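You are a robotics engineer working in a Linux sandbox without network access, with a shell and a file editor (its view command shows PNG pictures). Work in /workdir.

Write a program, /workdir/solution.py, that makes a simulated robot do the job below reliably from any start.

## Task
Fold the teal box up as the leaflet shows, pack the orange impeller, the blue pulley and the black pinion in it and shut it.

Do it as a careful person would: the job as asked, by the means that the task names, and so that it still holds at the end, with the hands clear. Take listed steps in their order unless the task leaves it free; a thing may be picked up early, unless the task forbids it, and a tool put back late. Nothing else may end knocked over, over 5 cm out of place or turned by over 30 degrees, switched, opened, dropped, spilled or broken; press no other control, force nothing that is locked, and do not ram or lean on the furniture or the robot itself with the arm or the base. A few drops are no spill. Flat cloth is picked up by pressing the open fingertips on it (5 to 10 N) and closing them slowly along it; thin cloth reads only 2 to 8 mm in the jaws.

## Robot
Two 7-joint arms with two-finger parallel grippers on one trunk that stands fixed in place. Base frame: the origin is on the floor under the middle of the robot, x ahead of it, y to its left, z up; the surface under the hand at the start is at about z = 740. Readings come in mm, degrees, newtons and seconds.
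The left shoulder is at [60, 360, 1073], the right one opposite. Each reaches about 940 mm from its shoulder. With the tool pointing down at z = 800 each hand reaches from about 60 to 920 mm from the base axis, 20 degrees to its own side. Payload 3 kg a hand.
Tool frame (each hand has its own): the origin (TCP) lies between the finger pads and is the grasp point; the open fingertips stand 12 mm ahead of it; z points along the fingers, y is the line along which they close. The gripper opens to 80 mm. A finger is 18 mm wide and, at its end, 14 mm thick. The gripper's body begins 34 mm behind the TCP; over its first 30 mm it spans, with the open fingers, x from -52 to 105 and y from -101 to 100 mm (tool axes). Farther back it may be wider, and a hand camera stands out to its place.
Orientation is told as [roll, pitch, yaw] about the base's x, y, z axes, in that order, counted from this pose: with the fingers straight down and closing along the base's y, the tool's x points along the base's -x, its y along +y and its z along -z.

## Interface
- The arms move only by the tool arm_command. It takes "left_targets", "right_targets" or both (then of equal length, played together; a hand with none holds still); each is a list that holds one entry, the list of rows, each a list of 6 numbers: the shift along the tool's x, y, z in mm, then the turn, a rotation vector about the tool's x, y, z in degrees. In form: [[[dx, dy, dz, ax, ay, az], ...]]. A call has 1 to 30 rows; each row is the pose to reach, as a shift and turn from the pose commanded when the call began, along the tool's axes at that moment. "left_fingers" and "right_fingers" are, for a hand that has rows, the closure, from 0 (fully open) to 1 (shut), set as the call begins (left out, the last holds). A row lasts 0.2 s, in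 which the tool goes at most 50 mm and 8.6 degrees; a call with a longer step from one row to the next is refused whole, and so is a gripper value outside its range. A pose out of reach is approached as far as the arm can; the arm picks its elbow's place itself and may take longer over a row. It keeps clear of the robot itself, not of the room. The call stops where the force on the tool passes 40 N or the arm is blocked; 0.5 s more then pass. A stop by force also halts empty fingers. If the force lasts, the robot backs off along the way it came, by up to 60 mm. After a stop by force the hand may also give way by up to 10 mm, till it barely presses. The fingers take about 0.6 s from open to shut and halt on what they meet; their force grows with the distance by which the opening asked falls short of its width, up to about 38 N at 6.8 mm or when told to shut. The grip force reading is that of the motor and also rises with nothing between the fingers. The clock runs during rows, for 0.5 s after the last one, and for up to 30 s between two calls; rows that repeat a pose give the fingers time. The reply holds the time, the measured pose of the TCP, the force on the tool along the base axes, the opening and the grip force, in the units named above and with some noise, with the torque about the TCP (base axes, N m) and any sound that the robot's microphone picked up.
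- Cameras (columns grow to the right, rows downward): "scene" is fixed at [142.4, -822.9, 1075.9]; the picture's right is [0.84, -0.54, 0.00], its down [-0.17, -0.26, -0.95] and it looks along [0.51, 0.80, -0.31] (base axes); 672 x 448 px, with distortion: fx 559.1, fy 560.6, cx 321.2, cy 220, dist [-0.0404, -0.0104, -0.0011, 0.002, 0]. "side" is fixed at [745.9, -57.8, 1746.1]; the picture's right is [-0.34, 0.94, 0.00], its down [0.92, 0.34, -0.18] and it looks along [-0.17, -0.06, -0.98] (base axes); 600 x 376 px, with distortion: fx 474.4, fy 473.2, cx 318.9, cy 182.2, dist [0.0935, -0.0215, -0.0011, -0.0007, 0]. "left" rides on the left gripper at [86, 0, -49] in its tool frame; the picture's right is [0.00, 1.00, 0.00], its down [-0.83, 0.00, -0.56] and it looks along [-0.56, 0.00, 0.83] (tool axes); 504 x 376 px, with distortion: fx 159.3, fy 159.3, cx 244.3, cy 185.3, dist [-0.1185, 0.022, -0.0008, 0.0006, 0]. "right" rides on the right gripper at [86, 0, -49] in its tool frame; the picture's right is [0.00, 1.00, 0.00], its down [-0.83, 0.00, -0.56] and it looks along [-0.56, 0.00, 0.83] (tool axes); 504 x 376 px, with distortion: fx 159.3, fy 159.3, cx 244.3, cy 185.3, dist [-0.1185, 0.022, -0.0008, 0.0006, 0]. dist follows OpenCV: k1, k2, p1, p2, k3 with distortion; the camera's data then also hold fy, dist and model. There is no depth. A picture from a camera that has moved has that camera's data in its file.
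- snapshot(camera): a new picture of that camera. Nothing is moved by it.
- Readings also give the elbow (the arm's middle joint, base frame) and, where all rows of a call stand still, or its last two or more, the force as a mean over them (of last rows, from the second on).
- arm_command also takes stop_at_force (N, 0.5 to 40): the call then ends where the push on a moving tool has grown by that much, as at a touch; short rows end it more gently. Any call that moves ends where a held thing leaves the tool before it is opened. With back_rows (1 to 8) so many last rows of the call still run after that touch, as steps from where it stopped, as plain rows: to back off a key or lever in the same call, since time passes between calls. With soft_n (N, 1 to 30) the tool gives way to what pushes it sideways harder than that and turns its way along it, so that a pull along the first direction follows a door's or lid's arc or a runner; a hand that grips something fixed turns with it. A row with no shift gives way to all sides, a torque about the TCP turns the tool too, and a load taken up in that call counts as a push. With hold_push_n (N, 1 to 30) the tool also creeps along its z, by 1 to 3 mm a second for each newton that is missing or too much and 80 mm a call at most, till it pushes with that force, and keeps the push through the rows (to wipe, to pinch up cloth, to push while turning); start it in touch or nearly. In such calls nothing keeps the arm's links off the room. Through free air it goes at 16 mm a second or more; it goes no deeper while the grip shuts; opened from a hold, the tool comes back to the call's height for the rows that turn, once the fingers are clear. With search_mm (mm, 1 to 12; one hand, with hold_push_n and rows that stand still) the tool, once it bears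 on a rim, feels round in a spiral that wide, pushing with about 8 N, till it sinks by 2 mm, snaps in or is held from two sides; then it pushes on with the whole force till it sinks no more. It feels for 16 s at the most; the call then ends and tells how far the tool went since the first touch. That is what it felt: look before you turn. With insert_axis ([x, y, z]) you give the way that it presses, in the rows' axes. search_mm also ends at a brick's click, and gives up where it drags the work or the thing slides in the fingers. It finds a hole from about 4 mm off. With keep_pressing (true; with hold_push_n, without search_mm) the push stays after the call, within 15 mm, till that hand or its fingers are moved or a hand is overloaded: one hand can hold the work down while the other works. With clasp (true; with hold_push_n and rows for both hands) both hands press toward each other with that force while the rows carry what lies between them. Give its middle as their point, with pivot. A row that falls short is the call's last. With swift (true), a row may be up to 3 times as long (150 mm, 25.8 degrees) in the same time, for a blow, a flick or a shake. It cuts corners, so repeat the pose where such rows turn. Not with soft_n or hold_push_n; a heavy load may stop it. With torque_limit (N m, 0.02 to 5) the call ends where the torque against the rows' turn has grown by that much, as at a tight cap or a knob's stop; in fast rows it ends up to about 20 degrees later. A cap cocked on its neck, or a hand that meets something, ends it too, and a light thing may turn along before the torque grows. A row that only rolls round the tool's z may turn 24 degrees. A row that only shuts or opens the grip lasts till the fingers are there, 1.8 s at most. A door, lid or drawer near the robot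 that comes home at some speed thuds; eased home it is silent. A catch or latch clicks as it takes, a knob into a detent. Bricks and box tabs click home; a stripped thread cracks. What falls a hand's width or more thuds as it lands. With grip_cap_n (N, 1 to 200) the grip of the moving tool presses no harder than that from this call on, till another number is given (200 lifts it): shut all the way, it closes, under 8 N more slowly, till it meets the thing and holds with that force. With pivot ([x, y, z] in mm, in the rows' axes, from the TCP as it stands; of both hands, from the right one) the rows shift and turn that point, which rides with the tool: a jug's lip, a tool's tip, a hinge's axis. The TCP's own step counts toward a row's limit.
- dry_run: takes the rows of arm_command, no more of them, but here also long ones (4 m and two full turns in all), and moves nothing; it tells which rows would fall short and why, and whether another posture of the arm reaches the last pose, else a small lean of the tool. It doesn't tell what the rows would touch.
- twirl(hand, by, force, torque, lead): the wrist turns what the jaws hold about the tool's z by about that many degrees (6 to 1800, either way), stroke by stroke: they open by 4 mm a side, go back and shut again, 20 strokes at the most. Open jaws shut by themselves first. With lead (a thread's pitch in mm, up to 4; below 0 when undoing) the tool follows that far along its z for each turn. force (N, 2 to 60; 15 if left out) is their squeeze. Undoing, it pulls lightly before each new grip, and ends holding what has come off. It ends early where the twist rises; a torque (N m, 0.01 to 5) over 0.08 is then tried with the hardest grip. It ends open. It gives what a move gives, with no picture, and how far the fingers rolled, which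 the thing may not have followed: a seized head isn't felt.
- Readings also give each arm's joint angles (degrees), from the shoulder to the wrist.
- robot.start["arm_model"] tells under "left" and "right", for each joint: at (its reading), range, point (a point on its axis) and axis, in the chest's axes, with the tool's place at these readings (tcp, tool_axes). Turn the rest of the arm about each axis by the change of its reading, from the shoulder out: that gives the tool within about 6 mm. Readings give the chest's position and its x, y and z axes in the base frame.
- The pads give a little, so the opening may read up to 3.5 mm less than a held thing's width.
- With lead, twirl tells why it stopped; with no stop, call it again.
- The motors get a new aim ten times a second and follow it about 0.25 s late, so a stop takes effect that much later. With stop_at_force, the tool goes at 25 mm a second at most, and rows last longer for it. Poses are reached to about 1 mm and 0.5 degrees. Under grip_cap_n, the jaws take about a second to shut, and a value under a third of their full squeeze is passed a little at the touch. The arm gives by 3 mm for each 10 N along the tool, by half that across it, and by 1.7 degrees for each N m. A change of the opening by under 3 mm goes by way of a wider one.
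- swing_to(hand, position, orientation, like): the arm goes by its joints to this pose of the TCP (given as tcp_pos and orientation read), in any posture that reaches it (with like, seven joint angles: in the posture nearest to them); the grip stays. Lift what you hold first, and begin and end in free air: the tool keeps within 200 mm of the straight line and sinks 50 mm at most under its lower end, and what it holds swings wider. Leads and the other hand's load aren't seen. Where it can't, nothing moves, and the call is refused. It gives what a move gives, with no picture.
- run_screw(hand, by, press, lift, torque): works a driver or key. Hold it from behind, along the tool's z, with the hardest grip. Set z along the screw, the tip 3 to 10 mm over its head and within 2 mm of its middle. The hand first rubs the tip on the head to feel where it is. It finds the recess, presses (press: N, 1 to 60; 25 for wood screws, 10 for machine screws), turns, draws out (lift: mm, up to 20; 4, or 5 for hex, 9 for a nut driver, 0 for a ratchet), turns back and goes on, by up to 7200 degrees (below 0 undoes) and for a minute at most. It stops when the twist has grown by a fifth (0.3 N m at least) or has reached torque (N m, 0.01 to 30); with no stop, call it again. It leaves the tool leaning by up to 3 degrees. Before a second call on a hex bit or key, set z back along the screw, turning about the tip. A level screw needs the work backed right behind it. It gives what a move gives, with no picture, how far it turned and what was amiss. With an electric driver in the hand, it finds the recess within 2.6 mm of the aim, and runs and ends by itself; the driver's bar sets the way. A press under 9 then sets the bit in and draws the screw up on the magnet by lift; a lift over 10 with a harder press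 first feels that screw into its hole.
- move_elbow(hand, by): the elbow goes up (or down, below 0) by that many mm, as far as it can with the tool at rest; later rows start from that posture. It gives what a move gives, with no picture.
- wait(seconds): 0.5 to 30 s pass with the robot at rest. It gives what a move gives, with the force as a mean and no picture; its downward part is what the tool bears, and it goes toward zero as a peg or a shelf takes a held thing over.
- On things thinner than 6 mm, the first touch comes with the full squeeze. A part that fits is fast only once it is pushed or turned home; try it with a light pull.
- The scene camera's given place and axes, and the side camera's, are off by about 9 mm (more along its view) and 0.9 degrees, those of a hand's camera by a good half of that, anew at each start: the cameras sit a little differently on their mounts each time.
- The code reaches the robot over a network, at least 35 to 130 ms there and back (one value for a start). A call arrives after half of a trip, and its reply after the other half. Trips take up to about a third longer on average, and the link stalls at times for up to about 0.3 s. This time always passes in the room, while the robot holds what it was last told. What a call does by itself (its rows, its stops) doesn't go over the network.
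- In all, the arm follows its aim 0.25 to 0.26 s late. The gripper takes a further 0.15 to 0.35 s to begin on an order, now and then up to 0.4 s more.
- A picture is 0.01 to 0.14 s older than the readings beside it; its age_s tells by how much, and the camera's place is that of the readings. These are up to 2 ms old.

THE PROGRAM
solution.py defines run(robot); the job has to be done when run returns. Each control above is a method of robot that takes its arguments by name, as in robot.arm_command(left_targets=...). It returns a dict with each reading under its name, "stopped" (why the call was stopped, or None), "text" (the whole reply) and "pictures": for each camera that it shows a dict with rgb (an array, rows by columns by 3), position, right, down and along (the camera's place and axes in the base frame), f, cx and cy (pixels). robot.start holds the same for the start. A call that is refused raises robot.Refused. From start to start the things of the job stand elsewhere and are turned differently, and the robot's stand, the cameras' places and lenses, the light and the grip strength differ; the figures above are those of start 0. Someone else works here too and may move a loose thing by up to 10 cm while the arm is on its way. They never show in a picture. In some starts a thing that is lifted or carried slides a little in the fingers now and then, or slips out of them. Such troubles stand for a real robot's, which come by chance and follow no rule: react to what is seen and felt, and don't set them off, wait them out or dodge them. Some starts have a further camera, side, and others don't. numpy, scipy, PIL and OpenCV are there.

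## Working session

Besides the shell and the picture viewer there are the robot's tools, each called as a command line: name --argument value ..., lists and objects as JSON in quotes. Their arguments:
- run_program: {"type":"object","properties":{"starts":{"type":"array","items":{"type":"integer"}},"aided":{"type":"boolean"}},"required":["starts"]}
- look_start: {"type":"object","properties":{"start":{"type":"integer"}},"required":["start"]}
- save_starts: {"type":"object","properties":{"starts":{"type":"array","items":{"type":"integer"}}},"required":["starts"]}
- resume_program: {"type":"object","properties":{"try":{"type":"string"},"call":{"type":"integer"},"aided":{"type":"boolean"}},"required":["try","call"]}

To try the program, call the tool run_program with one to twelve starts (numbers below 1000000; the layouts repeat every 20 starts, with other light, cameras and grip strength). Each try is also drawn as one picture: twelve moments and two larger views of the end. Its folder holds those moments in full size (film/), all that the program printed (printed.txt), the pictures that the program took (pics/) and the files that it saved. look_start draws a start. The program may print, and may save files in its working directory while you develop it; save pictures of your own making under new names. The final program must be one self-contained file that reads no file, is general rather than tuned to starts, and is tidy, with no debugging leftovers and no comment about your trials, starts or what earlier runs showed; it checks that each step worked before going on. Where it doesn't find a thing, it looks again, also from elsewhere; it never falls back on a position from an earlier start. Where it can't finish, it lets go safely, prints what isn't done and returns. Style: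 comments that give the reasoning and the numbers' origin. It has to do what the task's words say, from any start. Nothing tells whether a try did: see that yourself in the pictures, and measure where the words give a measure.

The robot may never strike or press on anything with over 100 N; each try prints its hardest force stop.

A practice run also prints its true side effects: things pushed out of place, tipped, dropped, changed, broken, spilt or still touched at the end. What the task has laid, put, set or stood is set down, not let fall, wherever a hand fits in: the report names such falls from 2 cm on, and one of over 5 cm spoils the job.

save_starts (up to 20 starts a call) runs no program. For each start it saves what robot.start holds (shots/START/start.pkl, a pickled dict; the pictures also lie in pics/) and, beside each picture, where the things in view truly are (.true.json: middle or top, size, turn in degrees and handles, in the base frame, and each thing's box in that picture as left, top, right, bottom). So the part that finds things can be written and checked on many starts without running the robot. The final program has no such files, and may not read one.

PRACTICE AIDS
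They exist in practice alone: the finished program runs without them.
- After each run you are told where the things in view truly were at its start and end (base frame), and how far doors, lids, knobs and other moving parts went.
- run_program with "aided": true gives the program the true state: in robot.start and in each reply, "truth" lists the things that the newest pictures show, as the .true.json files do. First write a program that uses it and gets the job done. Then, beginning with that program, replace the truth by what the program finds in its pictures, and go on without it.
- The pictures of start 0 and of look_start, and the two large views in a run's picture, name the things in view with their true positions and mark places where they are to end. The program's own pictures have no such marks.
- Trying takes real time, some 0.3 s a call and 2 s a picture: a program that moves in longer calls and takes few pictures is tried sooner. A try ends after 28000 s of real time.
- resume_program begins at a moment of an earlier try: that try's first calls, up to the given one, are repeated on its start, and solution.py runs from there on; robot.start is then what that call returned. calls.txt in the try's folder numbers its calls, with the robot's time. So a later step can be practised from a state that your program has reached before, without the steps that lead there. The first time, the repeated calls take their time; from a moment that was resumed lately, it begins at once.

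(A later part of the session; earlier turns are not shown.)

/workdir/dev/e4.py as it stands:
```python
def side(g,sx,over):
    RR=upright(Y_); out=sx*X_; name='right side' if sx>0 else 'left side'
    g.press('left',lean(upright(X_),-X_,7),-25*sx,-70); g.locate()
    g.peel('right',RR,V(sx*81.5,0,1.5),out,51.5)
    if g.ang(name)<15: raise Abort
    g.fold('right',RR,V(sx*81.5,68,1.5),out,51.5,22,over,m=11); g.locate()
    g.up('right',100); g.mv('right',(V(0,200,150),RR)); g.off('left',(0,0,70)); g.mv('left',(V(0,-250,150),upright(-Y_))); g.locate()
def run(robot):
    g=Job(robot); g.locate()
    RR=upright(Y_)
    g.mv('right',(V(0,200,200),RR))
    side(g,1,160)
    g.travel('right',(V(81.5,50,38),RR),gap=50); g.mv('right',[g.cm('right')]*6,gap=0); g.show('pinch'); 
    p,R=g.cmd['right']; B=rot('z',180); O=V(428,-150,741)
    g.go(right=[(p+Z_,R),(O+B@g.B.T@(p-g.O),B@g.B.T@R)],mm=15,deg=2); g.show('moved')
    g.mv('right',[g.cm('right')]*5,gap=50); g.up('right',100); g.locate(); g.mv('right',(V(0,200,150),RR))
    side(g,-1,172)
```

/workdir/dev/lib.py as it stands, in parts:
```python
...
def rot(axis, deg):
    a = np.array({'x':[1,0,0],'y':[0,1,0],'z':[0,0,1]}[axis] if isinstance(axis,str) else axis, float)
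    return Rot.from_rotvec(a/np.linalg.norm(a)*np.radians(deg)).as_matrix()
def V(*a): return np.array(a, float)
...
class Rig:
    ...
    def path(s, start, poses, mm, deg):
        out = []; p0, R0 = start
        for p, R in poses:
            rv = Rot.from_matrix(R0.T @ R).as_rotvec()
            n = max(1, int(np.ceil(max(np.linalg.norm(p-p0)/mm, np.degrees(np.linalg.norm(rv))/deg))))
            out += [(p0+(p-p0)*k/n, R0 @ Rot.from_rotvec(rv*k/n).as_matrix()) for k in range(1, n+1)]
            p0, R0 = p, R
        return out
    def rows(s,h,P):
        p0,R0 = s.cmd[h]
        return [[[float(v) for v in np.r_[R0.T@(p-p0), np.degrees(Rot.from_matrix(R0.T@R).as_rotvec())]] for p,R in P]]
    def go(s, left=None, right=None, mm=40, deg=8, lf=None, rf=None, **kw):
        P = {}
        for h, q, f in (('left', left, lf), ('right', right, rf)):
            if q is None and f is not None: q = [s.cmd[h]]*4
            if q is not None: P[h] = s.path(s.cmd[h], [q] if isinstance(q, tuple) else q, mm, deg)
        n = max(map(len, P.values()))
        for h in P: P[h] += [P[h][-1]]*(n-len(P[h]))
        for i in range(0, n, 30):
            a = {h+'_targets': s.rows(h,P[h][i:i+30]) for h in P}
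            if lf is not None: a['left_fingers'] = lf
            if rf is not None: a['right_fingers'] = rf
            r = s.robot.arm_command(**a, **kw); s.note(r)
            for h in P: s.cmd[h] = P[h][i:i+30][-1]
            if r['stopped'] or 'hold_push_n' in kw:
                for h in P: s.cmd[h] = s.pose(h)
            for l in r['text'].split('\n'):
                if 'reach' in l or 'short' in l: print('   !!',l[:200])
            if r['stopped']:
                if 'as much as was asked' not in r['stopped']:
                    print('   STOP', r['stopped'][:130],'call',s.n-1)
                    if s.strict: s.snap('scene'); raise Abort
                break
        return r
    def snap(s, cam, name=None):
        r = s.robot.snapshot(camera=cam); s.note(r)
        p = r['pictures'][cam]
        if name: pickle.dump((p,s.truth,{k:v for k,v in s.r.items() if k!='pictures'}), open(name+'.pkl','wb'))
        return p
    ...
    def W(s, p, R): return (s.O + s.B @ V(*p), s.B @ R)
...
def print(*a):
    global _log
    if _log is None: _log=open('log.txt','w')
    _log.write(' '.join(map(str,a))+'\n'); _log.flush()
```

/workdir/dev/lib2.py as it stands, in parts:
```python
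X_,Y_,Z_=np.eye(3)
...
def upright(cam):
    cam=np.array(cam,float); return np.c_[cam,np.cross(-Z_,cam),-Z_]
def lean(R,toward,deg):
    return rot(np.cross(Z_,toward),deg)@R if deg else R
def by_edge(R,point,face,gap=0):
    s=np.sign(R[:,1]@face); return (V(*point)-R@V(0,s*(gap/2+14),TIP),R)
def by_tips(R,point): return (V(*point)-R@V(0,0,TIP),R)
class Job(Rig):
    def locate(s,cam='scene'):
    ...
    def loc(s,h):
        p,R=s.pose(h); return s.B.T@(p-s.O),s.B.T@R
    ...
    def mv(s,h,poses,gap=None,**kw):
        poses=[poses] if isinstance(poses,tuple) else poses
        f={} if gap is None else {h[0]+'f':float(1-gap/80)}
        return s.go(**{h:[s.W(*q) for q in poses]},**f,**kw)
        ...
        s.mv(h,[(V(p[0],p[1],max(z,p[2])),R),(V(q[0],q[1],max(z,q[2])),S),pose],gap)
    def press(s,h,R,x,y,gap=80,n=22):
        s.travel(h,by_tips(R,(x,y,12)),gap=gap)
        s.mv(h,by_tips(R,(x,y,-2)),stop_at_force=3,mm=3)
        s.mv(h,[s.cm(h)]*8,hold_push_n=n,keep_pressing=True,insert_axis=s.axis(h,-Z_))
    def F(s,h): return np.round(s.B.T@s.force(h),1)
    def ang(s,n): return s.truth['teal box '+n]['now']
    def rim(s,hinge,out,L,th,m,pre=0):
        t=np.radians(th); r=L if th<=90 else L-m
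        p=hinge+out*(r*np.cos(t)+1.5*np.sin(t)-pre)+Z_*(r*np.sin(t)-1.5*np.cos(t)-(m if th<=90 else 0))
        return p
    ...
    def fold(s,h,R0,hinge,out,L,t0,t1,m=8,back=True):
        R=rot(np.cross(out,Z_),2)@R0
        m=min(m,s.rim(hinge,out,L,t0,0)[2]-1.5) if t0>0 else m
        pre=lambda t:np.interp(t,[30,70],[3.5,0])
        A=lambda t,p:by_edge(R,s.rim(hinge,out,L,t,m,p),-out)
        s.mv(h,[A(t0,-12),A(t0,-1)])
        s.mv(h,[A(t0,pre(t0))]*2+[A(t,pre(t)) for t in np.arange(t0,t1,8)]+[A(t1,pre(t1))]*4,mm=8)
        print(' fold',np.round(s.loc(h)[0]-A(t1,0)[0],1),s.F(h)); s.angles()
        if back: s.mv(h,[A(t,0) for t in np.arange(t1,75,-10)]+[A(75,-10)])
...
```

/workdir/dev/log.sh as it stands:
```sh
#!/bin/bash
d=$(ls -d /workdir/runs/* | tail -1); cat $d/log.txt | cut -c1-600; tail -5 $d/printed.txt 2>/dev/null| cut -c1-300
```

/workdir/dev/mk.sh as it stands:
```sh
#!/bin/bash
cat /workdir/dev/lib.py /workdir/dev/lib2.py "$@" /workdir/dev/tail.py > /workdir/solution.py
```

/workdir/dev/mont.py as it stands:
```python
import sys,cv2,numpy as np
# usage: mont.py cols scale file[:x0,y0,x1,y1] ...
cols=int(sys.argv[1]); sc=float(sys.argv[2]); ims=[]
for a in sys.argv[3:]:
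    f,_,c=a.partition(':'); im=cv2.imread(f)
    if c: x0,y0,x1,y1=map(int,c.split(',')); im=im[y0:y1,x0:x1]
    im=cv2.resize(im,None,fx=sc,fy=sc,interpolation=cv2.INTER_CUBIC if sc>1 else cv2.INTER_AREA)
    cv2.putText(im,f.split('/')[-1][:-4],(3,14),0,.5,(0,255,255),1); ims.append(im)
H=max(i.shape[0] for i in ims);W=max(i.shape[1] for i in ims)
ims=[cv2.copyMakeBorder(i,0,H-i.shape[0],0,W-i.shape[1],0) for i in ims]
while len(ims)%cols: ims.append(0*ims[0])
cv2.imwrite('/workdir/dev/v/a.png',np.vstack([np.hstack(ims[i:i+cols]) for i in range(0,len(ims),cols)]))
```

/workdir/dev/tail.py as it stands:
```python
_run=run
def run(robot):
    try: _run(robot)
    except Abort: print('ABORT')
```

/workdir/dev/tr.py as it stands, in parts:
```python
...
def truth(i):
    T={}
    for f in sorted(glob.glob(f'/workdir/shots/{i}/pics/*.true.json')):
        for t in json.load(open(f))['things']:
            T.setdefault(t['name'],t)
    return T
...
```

run_program --starts '[2]' --aided true

```text
start 2: the program ran to its end; ended at 17 s after 11 calls; force stops 0; side effects: flat box is still touched; flat box front is still touched; picture: runs/025_start2/film.png
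truly, at the start (base frame, mm): teal box middle [580.0, -120.0, 742.0], turned 170.0 degrees; orange impeller middle [476.0, 163.0, 752.0], turned 87.0 degrees; teal box inside top [580.0, -122.0, 743.0], turned 170.0 degrees; blue pulley middle [633.0, 243.0, 753.0], turned -96.0 degrees; black pinion middle [599.0, 138.0, 753.0], turned -170.0 degrees; teal box back wall middle [561.0, -231.0, 742.0], turned to -0.1 degrees (shut 90.0, open 0.0); teal box left back ear middle [667.0, -249.0, 742.0], turned to -0.0 degrees (shut 90.0, open 0.0); teal box left side middle [686.0, -138.0, 742.0], turned to -0.0 degrees (shut 90.0, open 0.0); box leaflet middle [835.0, -209.0, 873.0], turned -92.0 degrees; teal box right back ear middle [456.0, -212.0, 742.0], turned to -0.0 degrees (shut 90.0, open 0.0); teal box lid middle [543.0, -336.0, 741.0], turned to 0.1 degrees (shut 90.0, open 0.0); teal box left lid wing middle [638.0, -356.0, 741.0], turned to 0.0 degrees (shut 90.0, open 0.0); teal box right side middle [474.0, -102.0, 742.0], turned to -0.0 degrees (shut 90.0, open 0.0); teal box right lid wing middle [447.0, -323.0, 741.0], turned to 0.0 degrees (shut 90.0, open 0.0); teal box front wall middle [599.0, -10.0, 742.0], turned to 0.0 degrees (shut 90.0, open 0.0); teal box left front ear middle [705.0, -28.0, 742.0], turned to 0.0 degrees (shut 90.0, open 0.0)
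truly, at the end (base frame, mm): teal box middle [582.0, -122.0, 741.0], turned 170.0 degrees; orange impeller middle [476.0, 163.0, 752.0], turned 87.0 degrees; teal box inside top [581.0, -123.0, 743.0], turned 170.0 degrees; blue pulley middle [633.0, 243.0, 753.0], turned -96.0 degrees; black pinion middle [599.0, 138.0, 753.0], turned -170.0 degrees; teal box front wall middle [601.0, -11.0, 741.0], turned to -0.0 degrees (shut 90.0, open 0.0); teal box wall top middle [606.0, 18.0, 741.0], turned to 0.1 degrees (shut 90.0, open 0.0); teal box left front ear middle [706.0, -29.0, 742.0], turned to 0.0 degrees (shut 90.0, open 0.0); teal box inner wall middle [610.0, 46.0, 742.0], turned to 0.0 degrees (shut 90.0, open 0.0); teal box left side middle [687.0, -140.0, 741.0], turned to 0.0 degrees (shut 90.0, open 0.0); teal box right side middle [476.0, -103.0, 741.0], turned to 0.0 degrees (shut 90.0, open 0.0); teal box right back ear middle [457.0, -213.0, 742.0], turned to 0.0 degrees (shut 90.0, open 0.0); teal box right front ear middle [495.0, 8.0, 742.0], turned to 0.0 degrees (shut 90.0, open 0.0); teal box back wall middle [563.0, -232.0, 741.0], turned to 0.0 degrees (shut 90.0, open 0.0); teal box left back ear middle [668.0, -250.0, 741.0], turned to 0.0 degrees (shut 90.0, open 0.0); teal box right lid wing middle [448.0, -324.0, 742.0], turned to -0.0 degrees (shut 90.0, open 0.0)
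truly, parts that move: teal box back wall turns from 90 (shut) to 0 (open) degrees: -0.1 at the start, -0.1 to 0 on the way, 0 at the end; teal box left back ear turns from 90 (shut) to 0 (open) degrees: -0 at the start, -0 to -0 on the way, 0 at the end; teal box left side turns from 90 (shut) to 0 (open) degrees: -0 at the start, -0 to -0 on the way, 0 at the end; teal box right back ear turns from 90 (shut) to 0 (open) degrees: -0 at the start, -0 to -0 on the way, 0 at the end; teal box lid turns from 90 (shut) to 0 (open) degrees: 0.1 at the start, -0 to 0.1 on the way, -0 at the end; teal box left lid wing turns from 90 (shut) to 0 (open) degrees: 0 at the start, 0 to 0 on the way, 0 at the end; teal box right side turns from 90 (shut) to 0 (open) degrees: -0 at the start, -0 to -0 on the way, 0 at the end; teal box right lid wing turns from 90 (shut) to 0 (open) degrees: 0 at the start, 0 to 0 on the way, -0 at the end
```

```bash
cd /workdir; dev/log.sh
```

```text
[2 yaw 170.2] box [580.0, -120.0, 742.0] 170.0 tilt 0 
[7 yaw 170.4] box [581.0, -121.0, 741.0] 170.0 tilt 0 
   !! right hand out of reach, approached as far as the arm can: row 8 (row 8: the arm would meet the other arm; short by 32.0 mm and 0.0 degrees)
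   !! right hand out of reach, approached as far as the arm can: row 2 (row 2: the arm would meet the robot's body; short by 0.0 mm and 0.0 degrees)
 bite [-35.4  47.8  82.2] [ 0.5  0.5 -0.6]
   !! right hand out of reach, approached as far as the arm can: row 1 (row 1: the arm would meet the robot's body; short by 3.0 mm and 0.0 degrees)
 peel [ 15.   -0.3 -38.2] [ 0.1 -0.4 -0.5]
 box [582.0, -121.0, 741.0] 170.0 tilt 0 
 box [582.0, -122.0, 741.0] 170.0 tilt 0 
ABORT
```

```bash
cd /workdir; python - <<'E'
import sys; sys.path.insert(0,'dev')
from tr import *
L=[(int(truth(i)['teal box']['centre'][0]),int(truth(i)['teal box']['centre'][1]),int(truth(i)['teal box']['yaw']%360)) for i in range(20)]
open('dev/lay.py','w').write('LAY=%r\n'%L)
E
cat >> dev/lib2.py <<'E'
    def dry(s,**hands):
        n=max(map(len,hands.values()))
        r=s.robot.dry_run(**{h+'_targets':s.rows(h,[s.W(*q) for q in P+P[-1:]*(n-len(P))]) for h,P in hands.items()})
        return r['text']
E
cat > dev/e5.py <<'E'
def run(robot):
    g=Job(robot); first=2
    def hi(q,z=90): return (q[0]+Z_*z,q[1])
    def test(hh,sx,xh,yh,yl):
        nonlocal first
        sy=1 if hh=='left' else -1; lh='right' if hh=='left' else 'left'
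        H=by_tips(lean(upright(X_),-X_,7),(xh,-sy*yh,3)); out=sx*X_; R=rot(np.cross(out,Z_),2)@upright(sy*Y_)
        A=lambda t,y:by_edge(R,g.rim(V(sx*81.5,sy*y,1.5),out,51.5,t,0),-out)
        t=g.dry(**{hh:[hi(H),H],lh:[(V(60*sx,sy*200,150),R),(V(150*sx,sy*200,100),R),hi(A(0,yl)),A(0,yl),A(50,yl),A(90,68),A(160,68)]})
        if first: print(t[:400]); first-=1
        bad=[w for w in ('other arm',"robot's body",'joint','far') if w in t.split('clock')[0]]
        return '.' if 'short' not in t else ('A' if 'other arm' in t else 'B' if 'body' in t else 'R')
    for i,(x,y,yaw) in enumerate(LAY):
        g.O=V(x,y,740); g.B=rot('z',yaw)
        print(i,x,y,yaw,*[hh+':'+''.join(test(hh,1,xh,70,yl) for xh,yl in ((-25,68),(15,68),(15,45),(15,20))) for hh in ('left','right')])
    for x in (400,480,565):
      for y in (-50,-150):
        g.O=V(x,y,740); g.B=rot('z',180)
        print(x,y,*[hh+':'+''.join(test(hh,-1,xh,70,yl) for xh,yl in ((25,68),(25,45),(25,20),(25,0))) for hh in ('left','right')])
E
dev/mk.sh dev/lay.py dev/e5.py
```

```text
(no output)
```

run_program --starts '[2]'

```text
start 2: the program ran to its end; ended at 20 s after 208 calls; force stops 0; side effects: none; picture: runs/026_start2/film.png
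truly, at the start (base frame, mm): teal box middle [580.0, -120.0, 742.0], turned 170.0 degrees; orange impeller middle [476.0, 163.0, 752.0], turned 87.0 degrees; teal box inside top [580.0, -122.0, 743.0], turned 170.0 degrees; blue pulley middle [633.0, 243.0, 753.0], turned -96.0 degrees; black pinion middle [599.0, 138.0, 753.0], turned -170.0 degrees; teal box back wall middle [561.0, -231.0, 742.0], turned to -0.1 degrees (shut 90.0, open 0.0); teal box left back ear middle [667.0, -249.0, 742.0], turned to -0.0 degrees (shut 90.0, open 0.0); teal box left side middle [686.0, -138.0, 742.0], turned to -0.0 degrees (shut 90.0, open 0.0); box leaflet middle [835.0, -209.0, 873.0], turned -92.0 degrees; teal box right back ear middle [456.0, -212.0, 742.0], turned to -0.0 degrees (shut 90.0, open 0.0); teal box lid middle [543.0, -336.0, 741.0], turned to 0.1 degrees (shut 90.0, open 0.0); teal box left lid wing middle [638.0, -356.0, 741.0], turned to 0.0 degrees (shut 90.0, open 0.0); teal box right side middle [474.0, -102.0, 742.0], turned to -0.0 degrees (shut 90.0, open 0.0); teal box right lid wing middle [447.0, -323.0, 741.0], turned to 0.0 degrees (shut 90.0, open 0.0); teal box front wall middle [599.0, -10.0, 742.0], turned to 0.0 degrees (shut 90.0, open 0.0); teal box left front ear middle [705.0, -28.0, 742.0], turned to 0.0 degrees (shut 90.0, open 0.0)
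truly, at the end (base frame, mm): teal box middle [580.0, -120.0, 742.0], turned 170.0 degrees; orange impeller middle [476.0, 163.0, 752.0], turned 87.0 degrees; teal box inside top [580.0, -122.0, 743.0], turned 170.0 degrees; blue pulley middle [633.0, 243.0, 753.0], turned -96.0 degrees; black pinion middle [599.0, 138.0, 753.0], turned -170.0 degrees; teal box back wall middle [561.0, -231.0, 742.0], turned to -0.1 degrees (shut 90.0, open 0.0); teal box left back ear middle [667.0, -249.0, 742.0], turned to -0.0 degrees (shut 90.0, open 0.0); teal box left side middle [686.0, -138.0, 742.0], turned to -0.0 degrees (shut 90.0, open 0.0); box leaflet middle [835.0, -209.0, 873.0], turned -92.0 degrees; teal box right back ear middle [456.0, -212.0, 742.0], turned to -0.0 degrees (shut 90.0, open 0.0); teal box lid middle [543.0, -336.0, 741.0], turned to 0.1 degrees (shut 90.0, open 0.0); teal box left lid wing middle [638.0, -356.0, 741.0], turned to 0.0 degrees (shut 90.0, open 0.0); teal box right side middle [474.0, -102.0, 742.0], turned to -0.0 degrees (shut 90.0, open 0.0); teal box right lid wing middle [447.0, -323.0, 741.0], turned to 0.0 degrees (shut 90.0, open 0.0); teal box front wall middle [599.0, -10.0, 742.0], turned to 0.0 degrees (shut 90.0, open 0.0); teal box left front ear middle [705.0, -28.0, 742.0], turned to 0.0 degrees (shut 90.0, open 0.0)
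truly, parts that move: teal box back wall turns from 90 (shut) to 0 (open) degrees: -0.1 at the start, -0.1 to -0.1 on the way, -0.1 at the end; teal box left back ear turns from 90 (shut) to 0 (open) degrees: -0 at the start, -0 to -0 on the way, -0 at the end; teal box left side turns from 90 (shut) to 0 (open) degrees: -0 at the start, -0 to -0 on the way, -0 at the end; teal box right back ear turns from 90 (shut) to 0 (open) degrees: -0 at the start, -0 to -0 on the way, -0 at the end; teal box lid turns from 90 (shut) to 0 (open) degrees: 0.1 at the start, 0.1 to 0.1 on the way, 0.1 at the end; teal box left lid wing turns from 90 (shut) to 0 (open) degrees: 0 at the start, 0 to 0 on the way, 0 at the end; teal box right side turns from 90 (shut) to 0 (open) degrees: -0 at the start, -0 to -0 on the way, -0 at the end; teal box right lid wing turns from 90 (shut) to 0 (open) degrees: 0 at the start, 0 to 0 on the way, 0 at the end
```

```bash
cd /workdir; dev/log.sh
```

```text
left hand would fall short: row 2, 3, 4, 5, 6, 7 (row 2: the arm is stretched; short by 70.0 mm and 0.0 degrees; no clear posture reaches the last pose from here; it does with the tool turned by [-13.0, -27.0, 0.0] degrees about the base axes)
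right hand would fall short: row 3, 6, 7 (row 3: the arm would meet the other arm; short by 6.0 mm and 0.0 degrees; another posture of the arm reaches the l
right hand would fall short: row 3, 4, 5, 6, 7 (row 3: the arm would meet the other arm; short by 8.0 mm and 0.0 degrees; another posture of the arm reaches the last pose)
0 643 -149 155 left:AAAA right:...A
1 450 -61 192 left:.... right:AAAA
2 580 -120 170 left:..AA right:..AA
3 523 -204 181 left:.... right:AAAA
4 462 -231 164 left:RRRR right:AAAA
5 517 -173 178 left:...A right:AAAA
6 634 -141 146 left:AAAA right:...A
7 562 -63 176 left:...A right:..AA
8 505 -224 191 left:.... right:AAAA
9 648 -224 184 left:R... right:AAAA
10 590 -52 188 left:...A right:AAAA
11 594 -193 191 left:.... right:AAAA
12 490 -113 207 left:.... right:AAAA
13 513 -187 158 left:RRRR right:..AA
14 628 -177 165 left:..AA right:A.AA
15 534 -124 174 left:...A right:A.AA
16 558 -53 199 left:.... right:AAAA
17 521 -100 147 left:AAAA right:....
18 487 -48 182 left:...A right:..AA
19 472 -176 201 left:.... right:AAAA
400 -50 left:.... right:....
400 -150 left:.... right:....
480 -50 left:.... right:....
480 -150 left:.... right:....
565 -50 left:.... right:...A
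565 -150 left:...A right:..AA
```

```bash
cd /workdir
sed -i "s/-25\*sx,-70/(15 if sx>0 else 25),-70/; s/V(sx\*81.5,0,1.5)/V(sx*81.5,68 if sx>0 else 40,1.5)/" dev/e4.py; python - <<'E'
s=open('/workdir/dev/lib.py').read()
s=s.replace("if 'reach' in l or 'short' in l: print('   !!',l[:200])","if 'reach' in l or 'short' in l:\n                    print('   !!',l[:200],'call',s.n-1)\n                    if s.strict: s.snap('scene'); raise Abort")
open('/workdir/dev/lib.py','w').write(s)
E
dev/mk.sh dev/e4.py
```

```text
(no output)
```

run_program --starts '[2]' --aided true

```text
start 2: the program ran to its end; ended at 63 s after 33 calls; force stops 1, the hardest at 40 N; side effects: flat box is still touched; flat box front is still touched; picture: runs/027_start2/film.png
truly, at the start (base frame, mm): teal box middle [580.0, -120.0, 742.0], turned 170.0 degrees; orange impeller middle [476.0, 163.0, 752.0], turned 87.0 degrees; teal box inside top [580.0, -122.0, 743.0], turned 170.0 degrees; blue pulley middle [633.0, 243.0, 753.0], turned -96.0 degrees; black pinion middle [599.0, 138.0, 753.0], turned -170.0 degrees; teal box back wall middle [561.0, -231.0, 742.0], turned to -0.1 degrees (shut 90.0, open 0.0); teal box left back ear middle [667.0, -249.0, 742.0], turned to -0.0 degrees (shut 90.0, open 0.0); teal box left side middle [686.0, -138.0, 742.0], turned to -0.0 degrees (shut 90.0, open 0.0); box leaflet middle [835.0, -209.0, 873.0], turned -92.0 degrees; teal box right back ear middle [456.0, -212.0, 742.0], turned to -0.0 degrees (shut 90.0, open 0.0); teal box lid middle [543.0, -336.0, 741.0], turned to 0.1 degrees (shut 90.0, open 0.0); teal box left lid wing middle [638.0, -356.0, 741.0], turned to 0.0 degrees (shut 90.0, open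 0.0); teal box right side middle [474.0, -102.0, 742.0], turned to -0.0 degrees (shut 90.0, open 0.0); teal box right lid wing middle [447.0, -323.0, 741.0], turned to 0.0 degrees (shut 90.0, open 0.0); teal box front wall middle [599.0, -10.0, 742.0], turned to 0.0 degrees (shut 90.0, open 0.0); teal box left front ear middle [705.0, -28.0, 742.0], turned to 0.0 degrees (shut 90.0, open 0.0)
truly, at the end (base frame, mm): teal box middle [588.0, -122.0, 741.0], turned 172.0 degrees; orange impeller middle [476.0, 163.0, 752.0], turned 87.0 degrees; teal box inside top [587.0, -124.0, 743.0], turned 172.0 degrees; blue pulley middle [633.0, 243.0, 753.0], turned -96.0 degrees; black pinion middle [599.0, 138.0, 753.0], turned -170.0 degrees; teal box front wall middle [604.0, -11.0, 741.0], turned to -0.0 degrees (shut 90.0, open 0.0); teal box left side middle [694.0, -137.0, 742.0], turned to 0.0 degrees (shut 90.0, open 0.0); teal box wall top middle [608.0, 18.0, 742.0], turned to 0.2 degrees (shut 90.0, open 0.0); teal box left back ear middle [678.0, -248.0, 742.0], turned to 0.0 degrees (shut 90.0, open 0.0); teal box right front ear middle [499.0, 4.0, 749.0], turned to 0.0 degrees (shut 90.0, open 0.0); teal box inner wall middle [612.0, 46.0, 742.0], turned to -0.0 degrees (shut 90.0, open 0.0); teal box right side middle [483.0, -107.0, 749.0], turned to 16.4 degrees (shut 90.0, open 0.0); teal box left front ear middle [710.0, -26.0, 742.0], turned to 0.0 degrees (shut 90.0, open 0.0); box leaflet middle [885.0, -200.0, 873.0], turned -93.0 degrees; teal box back wall middle [572.0, -233.0, 741.0], turned to 0.0 degrees (shut 90.0, open 0.0); teal box left lid wing middle [652.0, -356.0, 742.0], turned to 0.0 degrees (shut 90.0, open 0.0)
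truly, parts that move: teal box back wall turns from 90 (shut) to 0 (open) degrees: -0.1 at the start, -0.1 to 0 on the way, 0 at the end; teal box left back ear turns from 90 (shut) to 0 (open) degrees: -0 at the start, -0 to -0 on the way, 0 at the end; teal box left side turns from 90 (shut) to 0 (open) degrees: -0 at the start, -0 to -0 on the way, 0 at the end; teal box right back ear turns from 90 (shut) to 0 (open) degrees: -0 at the start, -0 to -0 on the way, 0 at the end; teal box lid turns from 90 (shut) to 0 (open) degrees: 0.1 at the start, -0 to 0.1 on the way, -0 at the end; teal box left lid wing turns from 90 (shut) to 0 (open) degrees: 0 at the start, 0 to 0 on the way, 0 at the end; teal box right side turns from 90 (shut) to 0 (open) degrees: -0 at the start, -0 to 16.4 on the way, 16.4 at the end; teal box right lid wing turns from 90 (shut) to 0 (open) degrees: 0 at the start, 0 to 0 on the way, 0 at the end
```

```bash
cd /workdir; dev/log.sh
```

```text
[2 yaw 170.2] box [580.0, -120.0, 742.0] 170.0 tilt 0 
[7 yaw 170.0] box [581.0, -121.0, 741.0] 170.0 tilt 0 
 bite [-8.6  2.6 -0.1] [11.9  4.2  4.1]
 peel [-2.9 -1.4 -0.2] [ 0.5 -0.  -0.4]
 box [588.0, -122.0, 741.0] 172.0 tilt 0 rs=16
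 box [588.0, -122.0, 741.0] 172.0 tilt 0 rs=16
 fold [-0.3 -0.6  0.8] [ 0.1 -0.1 -0.1]
 box [588.0, -122.0, 741.0] 172.0 tilt 0 rs=16
[16 yaw 171.8] box [588.0, -122.0, 741.0] 172.0 tilt 0 rs=16
[21 yaw 171.7] box [586.0, -121.0, 741.0] 172.0 tilt 0 rs=16?
pinch t=43.2 | r [82.1 47.9 38.5] F[ 0.1  0.  -0.2] g0.1
moved t=46.3 | r [226.1 111.6  38.4] F[-0.1 -0.4  0.3] g0.1
[27 yaw 171.8] box [586.0, -121.0, 741.0] 172.0 tilt 0 rs=16
[32 yaw 171.6] box [587.0, -122.0, 741.0] 172.0 tilt 0 rs=16
   STOP stopped in row 9 (right hand): the force on the tool passed its limit at 40 N (the readings are from after the stop); the commande call 32
ABORT
```

```bash
cd /workdir; python - <<'E'
s=open('/workdir/dev/e4.py').read()
s=s.replace("    if g.ang(name)<15: raise Abort","    g.locate()\n    if g.ang(name)<7: raise Abort").replace("51.5,22,over,m=11); g.locate()","51.5,g.ang(name),over,m=9); g.locate()\n    if g.ang(name)<60: raise Abort")
open('/workdir/dev/e4.py','w').write(s)
s=open('/workdir/dev/lib2.py').read()
s=s.replace("push=14","push=13").replace("gap=80,n=22","gap=80,n=24").replace("np.interp(t,[30,70],[3.5,0])","np.interp(t,[40,90],[4.5,0])")
open('/workdir/dev/lib2.py','w').write(s)
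E
dev/mk.sh dev/e4.py
```

```text
(no output)
```

run_program --starts '[2]' --aided true

```text
start 2: the program ran to its end; ended at 61 s after 34 calls; force stops 1, the hardest at 40 N; side effects: none; picture: runs/028_start2/film.png
truly, at the start (base frame, mm): teal box middle [580.0, -120.0, 742.0], turned 170.0 degrees; orange impeller middle [476.0, 163.0, 752.0], turned 87.0 degrees; teal box inside top [580.0, -122.0, 743.0], turned 170.0 degrees; blue pulley middle [633.0, 243.0, 753.0], turned -96.0 degrees; black pinion middle [599.0, 138.0, 753.0], turned -170.0 degrees; teal box back wall middle [561.0, -231.0, 742.0], turned to -0.1 degrees (shut 90.0, open 0.0); teal box left back ear middle [667.0, -249.0, 742.0], turned to -0.0 degrees (shut 90.0, open 0.0); teal box left side middle [686.0, -138.0, 742.0], turned to -0.0 degrees (shut 90.0, open 0.0); box leaflet middle [835.0, -209.0, 873.0], turned -92.0 degrees; teal box right back ear middle [456.0, -212.0, 742.0], turned to -0.0 degrees (shut 90.0, open 0.0); teal box lid middle [543.0, -336.0, 741.0], turned to 0.1 degrees (shut 90.0, open 0.0); teal box left lid wing middle [638.0, -356.0, 741.0], turned to 0.0 degrees (shut 90.0, open 0.0); teal box right side middle [474.0, -102.0, 742.0], turned to -0.0 degrees (shut 90.0, open 0.0); teal box right lid wing middle [447.0, -323.0, 741.0], turned to 0.0 degrees (shut 90.0, open 0.0); teal box front wall middle [599.0, -10.0, 742.0], turned to 0.0 degrees (shut 90.0, open 0.0); teal box left front ear middle [705.0, -28.0, 742.0], turned to 0.0 degrees (shut 90.0, open 0.0)
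truly, at the end (base frame, mm): teal box middle [430.0, -152.0, 742.0], turned 180.0 degrees; orange impeller middle [476.0, 163.0, 752.0], turned 87.0 degrees; teal box inside top [430.0, -154.0, 743.0], turned 180.0 degrees; blue pulley middle [633.0, 243.0, 753.0], turned -96.0 degrees; black pinion middle [599.0, 138.0, 753.0], turned -170.0 degrees; teal box front wall middle [431.0, -40.0, 742.0], turned to -0.0 degrees (shut 90.0, open 0.0); teal box wall top middle [431.0, -11.0, 742.0], turned to 0.4 degrees (shut 90.0, open 0.0); teal box left side middle [538.0, -153.0, 742.0], turned to 0.1 degrees (shut 90.0, open 0.0); teal box right front ear middle [335.0, -41.0, 764.0], turned to -18.9 degrees (shut 90.0, open 0.0); teal box right side middle [344.0, -152.0, 767.0], turned to 78.0 degrees (shut 90.0, open 0.0); teal box left back ear middle [537.0, -265.0, 742.0], turned to 0.1 degrees (shut 90.0, open 0.0); teal box inner wall middle [431.0, 17.0, 742.0], turned to -0.0 degrees (shut 90.0, open 0.0); teal box left front ear middle [538.0, -40.0, 742.0], turned to 0.1 degrees (shut 90.0, open 0.0); teal box back wall middle [430.0, -265.0, 742.0], turned to 0.1 degrees (shut 90.0, open 0.0); teal box right back ear middle [334.0, -262.0, 764.0], turned to -18.9 degrees (shut 90.0, open 0.0); teal box left lid wing middle [526.0, -375.0, 742.0], turned to 0.1 degrees (shut 90.0, open 0.0)
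truly, parts that move: teal box back wall turns from 90 (shut) to 0 (open) degrees: -0.1 at the start, -0.1 to 0.1 on the way, 0.1 at the end; teal box left back ear turns from 90 (shut) to 0 (open) degrees: -0 at the start, -0 to 0.1 on the way, 0.1 at the end; teal box left side turns from 90 (shut) to 0 (open) degrees: -0 at the start, -0 to 0.1 on the way, 0.1 at the end; teal box right back ear turns from 90 (shut) to 0 (open) degrees: -0 at the start, -36.6 to -0 on the way, -18.9 at the end; teal box lid turns from 90 (shut) to 0 (open) degrees: 0.1 at the start, -0.1 to 0.1 on the way, -0 at the end; teal box left lid wing turns from 90 (shut) to 0 (open) degrees: 0 at the start, 0 to 0.1 on the way, 0.1 at the end; teal box right side turns from 90 (shut) to 0 (open) degrees: -0 at the start, -0 to 149.6 on the way, 78 at the end; teal box right lid wing turns from 90 (shut) to 0 (open) degrees: 0 at the start, 0 to 0 on the way, 0 at the end
```

```bash
cd /workdir; dev/log.sh
```

```text
[2 yaw 170.2] box [580.0, -120.0, 742.0] 170.0 tilt 0 
[7 yaw 170.0] box [581.0, -121.0, 741.0] 170.0 tilt 0 
 bite [-6.6  2.5 -0.2] [10.   2.7  3.5]
 peel [-2.5 -1.1  0.3] [ 0.9 -1.  -0.1]
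 box [587.0, -122.0, 741.0] 171.0 tilt 0 rs=17
 box [587.0, -122.0, 741.0] 171.0 tilt 0 rs=17
[13 yaw 171.5] box [587.0, -122.0, 741.0] 171.0 tilt 0 rs=17
 fold [ 1.7 -0.   5. ] [10.   2.2 13.4]
 box [587.0, -122.0, 741.0] 172.0 tilt 0 rbe=-37 rfe=-37 rs=150
[17 yaw 171.5] box [587.0, -122.0, 741.0] 172.0 tilt 0 rbe=-19 rfe=-19 rs=78
[22 yaw 171.4] box [586.0, -121.0, 742.0] 172.0 tilt 0 rbe=-19 rfe=-19 rs=78?
pinch t=42.0 | r [81.7 49.2 38.7] F[ 0.  -0.3  0.2] g2.6
moved t=45.1 | r [224.2 113.2  38.8] F[-0.2  0.2  4.1] g2.6
[28 yaw -180.0] box [429.0, -151.0, 741.0] 180.0 tilt 0 rbe=-19 rfe=-19 rs=78
[33 yaw 179.7] box [430.0, -151.0, 741.0] 180.0 tilt 0 rbe=-19? rfe=-19 rs=78
   STOP stopped in row 9 (left hand): the force on the tool passed its limit at 40 N (the readings are from after the stop); the commanded call 33
ABORT
```

```bash
cd /workdir
ls runs/028_start2/pics | tail -2; python dev/mont.py 2 1.6 $(ls runs/028_start2/pics/*scene.png | tail -2 | sed 's/$/:0,0,450,380/')
```

```text
041_scene.json
041_scene.png
```

View /workdir/dev/v/a.png

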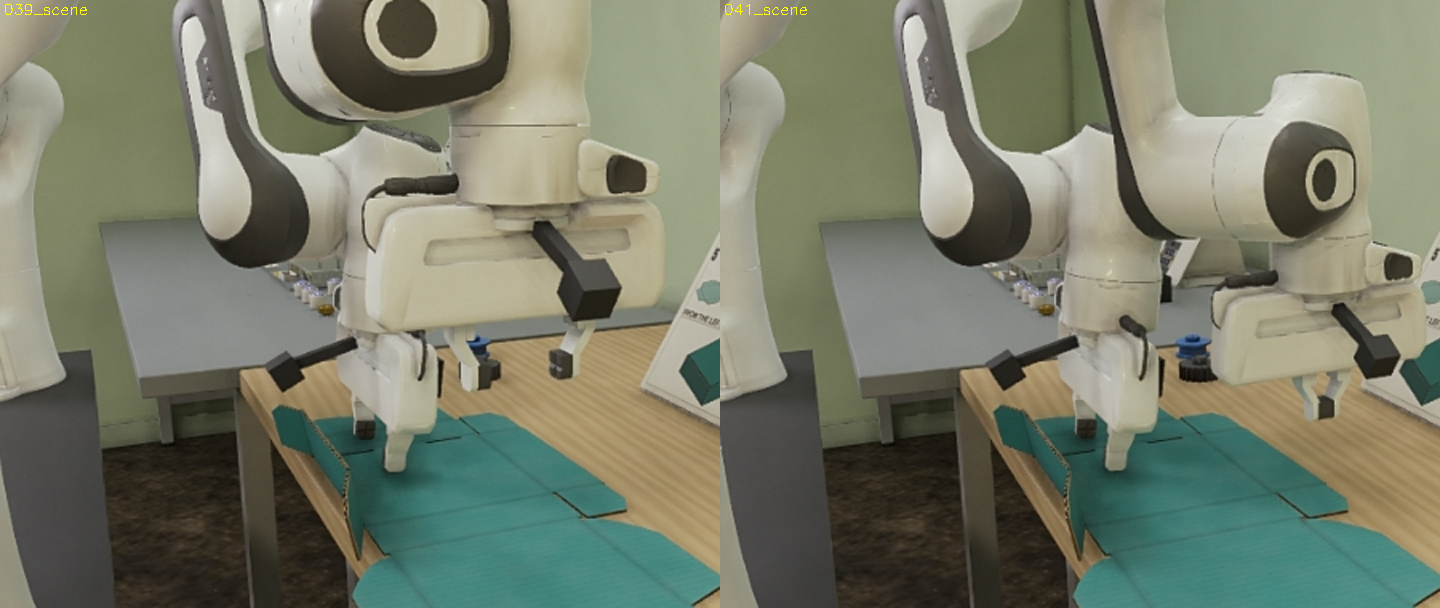

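```bash
cd /workdir; cat > dev/e5.py <<'E'
def run(robot):
    g=Job(robot); g.locate(); RR=upright(Y_); g.strict=False
    def sh(t): print(t,np.round(g.loc('left')[0],1),g.F('left'),g.r['left_elbow'],'|',np.round(g.loc('right')[0],1),g.F('right'),g.r['right_elbow'],g.r['right_joint angles'])
    sh(0); R=rot(np.cross(-X_,Z_),2)@RR
    for p in [(-100,90,100),(-139,40,70),(-139,40,45),(-139,40,25),(-139,40,6),(-139,20,6),(-139,0,6)]:
        g.mv('right',[by_edge(R,p,X_)]*2,gap=0); sh(p)
    g.snap('scene')
E
dev/mk.sh dev/e5.py
```

```text
(no output)
```

resume_program --try "runs/028_start2" --call 31 --aided true

```text
start 2: the program ran to its end; ended at 68 s after 9 calls; force stops 0; side effects: flat box is still touched; flat box front is still touched; picture: runs/029_start2/film.png
truly, at the start (base frame, mm): teal box middle [580.0, -120.0, 742.0], turned 170.0 degrees; orange impeller middle [476.0, 163.0, 752.0], turned 87.0 degrees; teal box inside top [580.0, -122.0, 743.0], turned 170.0 degrees; blue pulley middle [633.0, 243.0, 753.0], turned -96.0 degrees; black pinion middle [599.0, 138.0, 753.0], turned -170.0 degrees; teal box back wall middle [561.0, -231.0, 742.0], turned to -0.1 degrees (shut 90.0, open 0.0); teal box left back ear middle [667.0, -249.0, 742.0], turned to -0.0 degrees (shut 90.0, open 0.0); teal box left side middle [686.0, -138.0, 742.0], turned to -0.0 degrees (shut 90.0, open 0.0); box leaflet middle [835.0, -209.0, 873.0], turned -92.0 degrees; teal box right back ear middle [456.0, -212.0, 742.0], turned to -0.0 degrees (shut 90.0, open 0.0); teal box lid middle [543.0, -336.0, 741.0], turned to 0.1 degrees (shut 90.0, open 0.0); teal box left lid wing middle [638.0, -356.0, 741.0], turned to 0.0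 degrees (shut 90.0, open 0.0); teal box right side middle [474.0, -102.0, 742.0], turned to -0.0 degrees (shut 90.0, open 0.0); teal box right lid wing middle [447.0, -323.0, 741.0], turned to 0.0 degrees (shut 90.0, open 0.0); teal box front wall middle [599.0, -10.0, 742.0], turned to 0.0 degrees (shut 90.0, open 0.0); teal box left front ear middle [705.0, -28.0, 742.0], turned to 0.0 degrees (shut 90.0, open 0.0)
truly, at the end (base frame, mm): teal box middle [430.0, -152.0, 741.0], turned 180.0 degrees; orange impeller middle [476.0, 163.0, 752.0], turned 87.0 degrees; teal box inside top [430.0, -153.0, 743.0], turned 180.0 degrees; blue pulley middle [633.0, 243.0, 753.0], turned -96.0 degrees; black pinion middle [599.0, 138.0, 753.0], turned -170.0 degrees; teal box left side middle [537.0, -152.0, 742.0], turned to 0.1 degrees (shut 90.0, open 0.0); teal box front wall middle [430.0, -39.0, 741.0], turned to -0.0 degrees (shut 90.0, open 0.0); teal box wall top middle [430.0, -10.0, 741.0], turned to 0.2 degrees (shut 90.0, open 0.0); teal box right front ear middle [334.0, -40.0, 764.0], turned to -18.9 degrees (shut 90.0, open 0.0); teal box right side middle [343.0, -151.0, 767.0], turned to 78.0 degrees (shut 90.0, open 0.0); teal box inner wall middle [430.0, 18.0, 742.0], turned to -0.0 degrees (shut 90.0, open 0.0); teal box left back ear middle [537.0, -264.0, 742.0], turned to 0.1 degrees (shut 90.0, open 0.0); teal box left front ear middle [537.0, -39.0, 742.0], turned to 0.1 degrees (shut 90.0, open 0.0); teal box back wall middle [430.0, -264.0, 741.0], turned to 0.0 degrees (shut 90.0, open 0.0); teal box right back ear middle [334.0, -262.0, 764.0], turned to -18.9 degrees (shut 90.0, open 0.0); teal box left lid wing middle [526.0, -375.0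, 742.0], turned to 0.1 degrees (shut 90.0, open 0.0)
truly, parts that move: teal box back wall turns from 90 (shut) to 0 (open) degrees: -0.1 at the start, -0.1 to 0.1 on the way, 0 at the end; teal box left back ear turns from 90 (shut) to 0 (open) degrees: -0 at the start, -0 to 0.1 on the way, 0.1 at the end; teal box left side turns from 90 (shut) to 0 (open) degrees: -0 at the start, -0 to 0.1 on the way, 0.1 at the end; teal box right back ear turns from 90 (shut) to 0 (open) degrees: -0 at the start, -36.6 to -0 on the way, -18.9 at the end; teal box lid turns from 90 (shut) to 0 (open) degrees: 0.1 at the start, -0.1 to 0.1 on the way, -0 at the end; teal box left lid wing turns from 90 (shut) to 0 (open) degrees: 0 at the start, 0 to 0.1 on the way, 0.1 at the end; teal box right side turns from 90 (shut) to 0 (open) degrees: -0 at the start, -0 to 149.6 on the way, 78 at the end; teal box right lid wing turns from 90 (shut) to 0 (open) degrees: 0 at the start, 0 to 0 on the way, 0 at the end
```

```bash
cd /workdir; dev/log.sh
```

```text
[2 yaw 179.7] box [430.0, -151.0, 741.0] 180.0 tilt 0 rfe=-19 rs=78
0 [ 24.1 -69.3  15.8] [ 6.9 -6.7 22.8] [253.2, 193.2, 1276.0] | [ -0.1 200.6 150.1] [-0.5 -0.1 -0.2] [87.4, -348.0, 1397.4] [-6.2, -9.7, 8.1, 161.9, 3.3, 27.5, -91.0]
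(-100, 90, 100) [ 24.  -69.2  15.8] [ 5.9 -7.5 24. ] [253.2, 193.2, 1276.0] | [-113.9   90.5  113.3] [1.4 0.1 0.2] [216.9, -340.5, 1359.9] [0.8, 13.9, 12.1, 139.1, -7.9, 25.8, -70.0]
(-139, 40, 70) [ 23.9 -69.1  15.8] [ 6.1 -6.5 23.9] [249.1, 190.0, 1277.8] | [-152.6   40.6   83. ] [-0.1  0.3 -0.3] [265.0, -332.4, 1328.0] [0.4, 24.9, 16.1, 128.1, -16.3, 27.2, -60.1]
(-139, 40, 45) [ 23.8 -69.   15.8] [ 6.3 -6.2 23.6] [249.1, 190.0, 1277.8] | [-152.4   41.1   58.2] [ 1.1  0.2 -0.4] [280.5, -334.8, 1314.0] [0.0, 28.6, 16.0, 127.3, -19.9, 24.8, -57.5]
(-139, 40, 25) [ 23.8 -69.   15.8] [ 5.6 -6.3 22.6] [249.1, 190.0, 1277.8] | [-152.    40.7   37.9] [-0.1 -0.   0.8] [291.7, -332.0, 1302.8] [1.2, 31.4, 14.5, 126.5, -21.4, 22.7, -56.3]
(-139, 40, 6) [ 23.8 -69.   15.8] [ 6.6 -5.8 22.9] [249.1, 190.0, 1277.8] | [-152.    41.1   18.8] [0.3 0.9 0.5] [304.7, -331.5, 1290.9] [2.3, 34.2, 13.1, 125.5, -22.6, 20.9, -55.3]
(-139, 20, 6) [ 23.7 -68.9  15.8] [ 5.9 -3.3 23.3] [249.1, 190.0, 1277.8] | [-152.3   20.9   18.9] [-0.   0.4  0.6] [313.8, -351.7, 1282.1] [-5.8, 37.0, 22.3, 123.0, -35.0, 24.5, -45.0]
(-139, 0, 6) [ 23.7 -68.9  15.8] [ 6.4 -3.5 22.5] [249.1, 190.0, 1277.8] | [-153.3    0.6   18.7] [1.2 0.4 0.8] [324.9, -381.9, 1264.3] [-15.0, 42.0, 33.5, 119.8, -48.2, 30.5, -35.1]
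```

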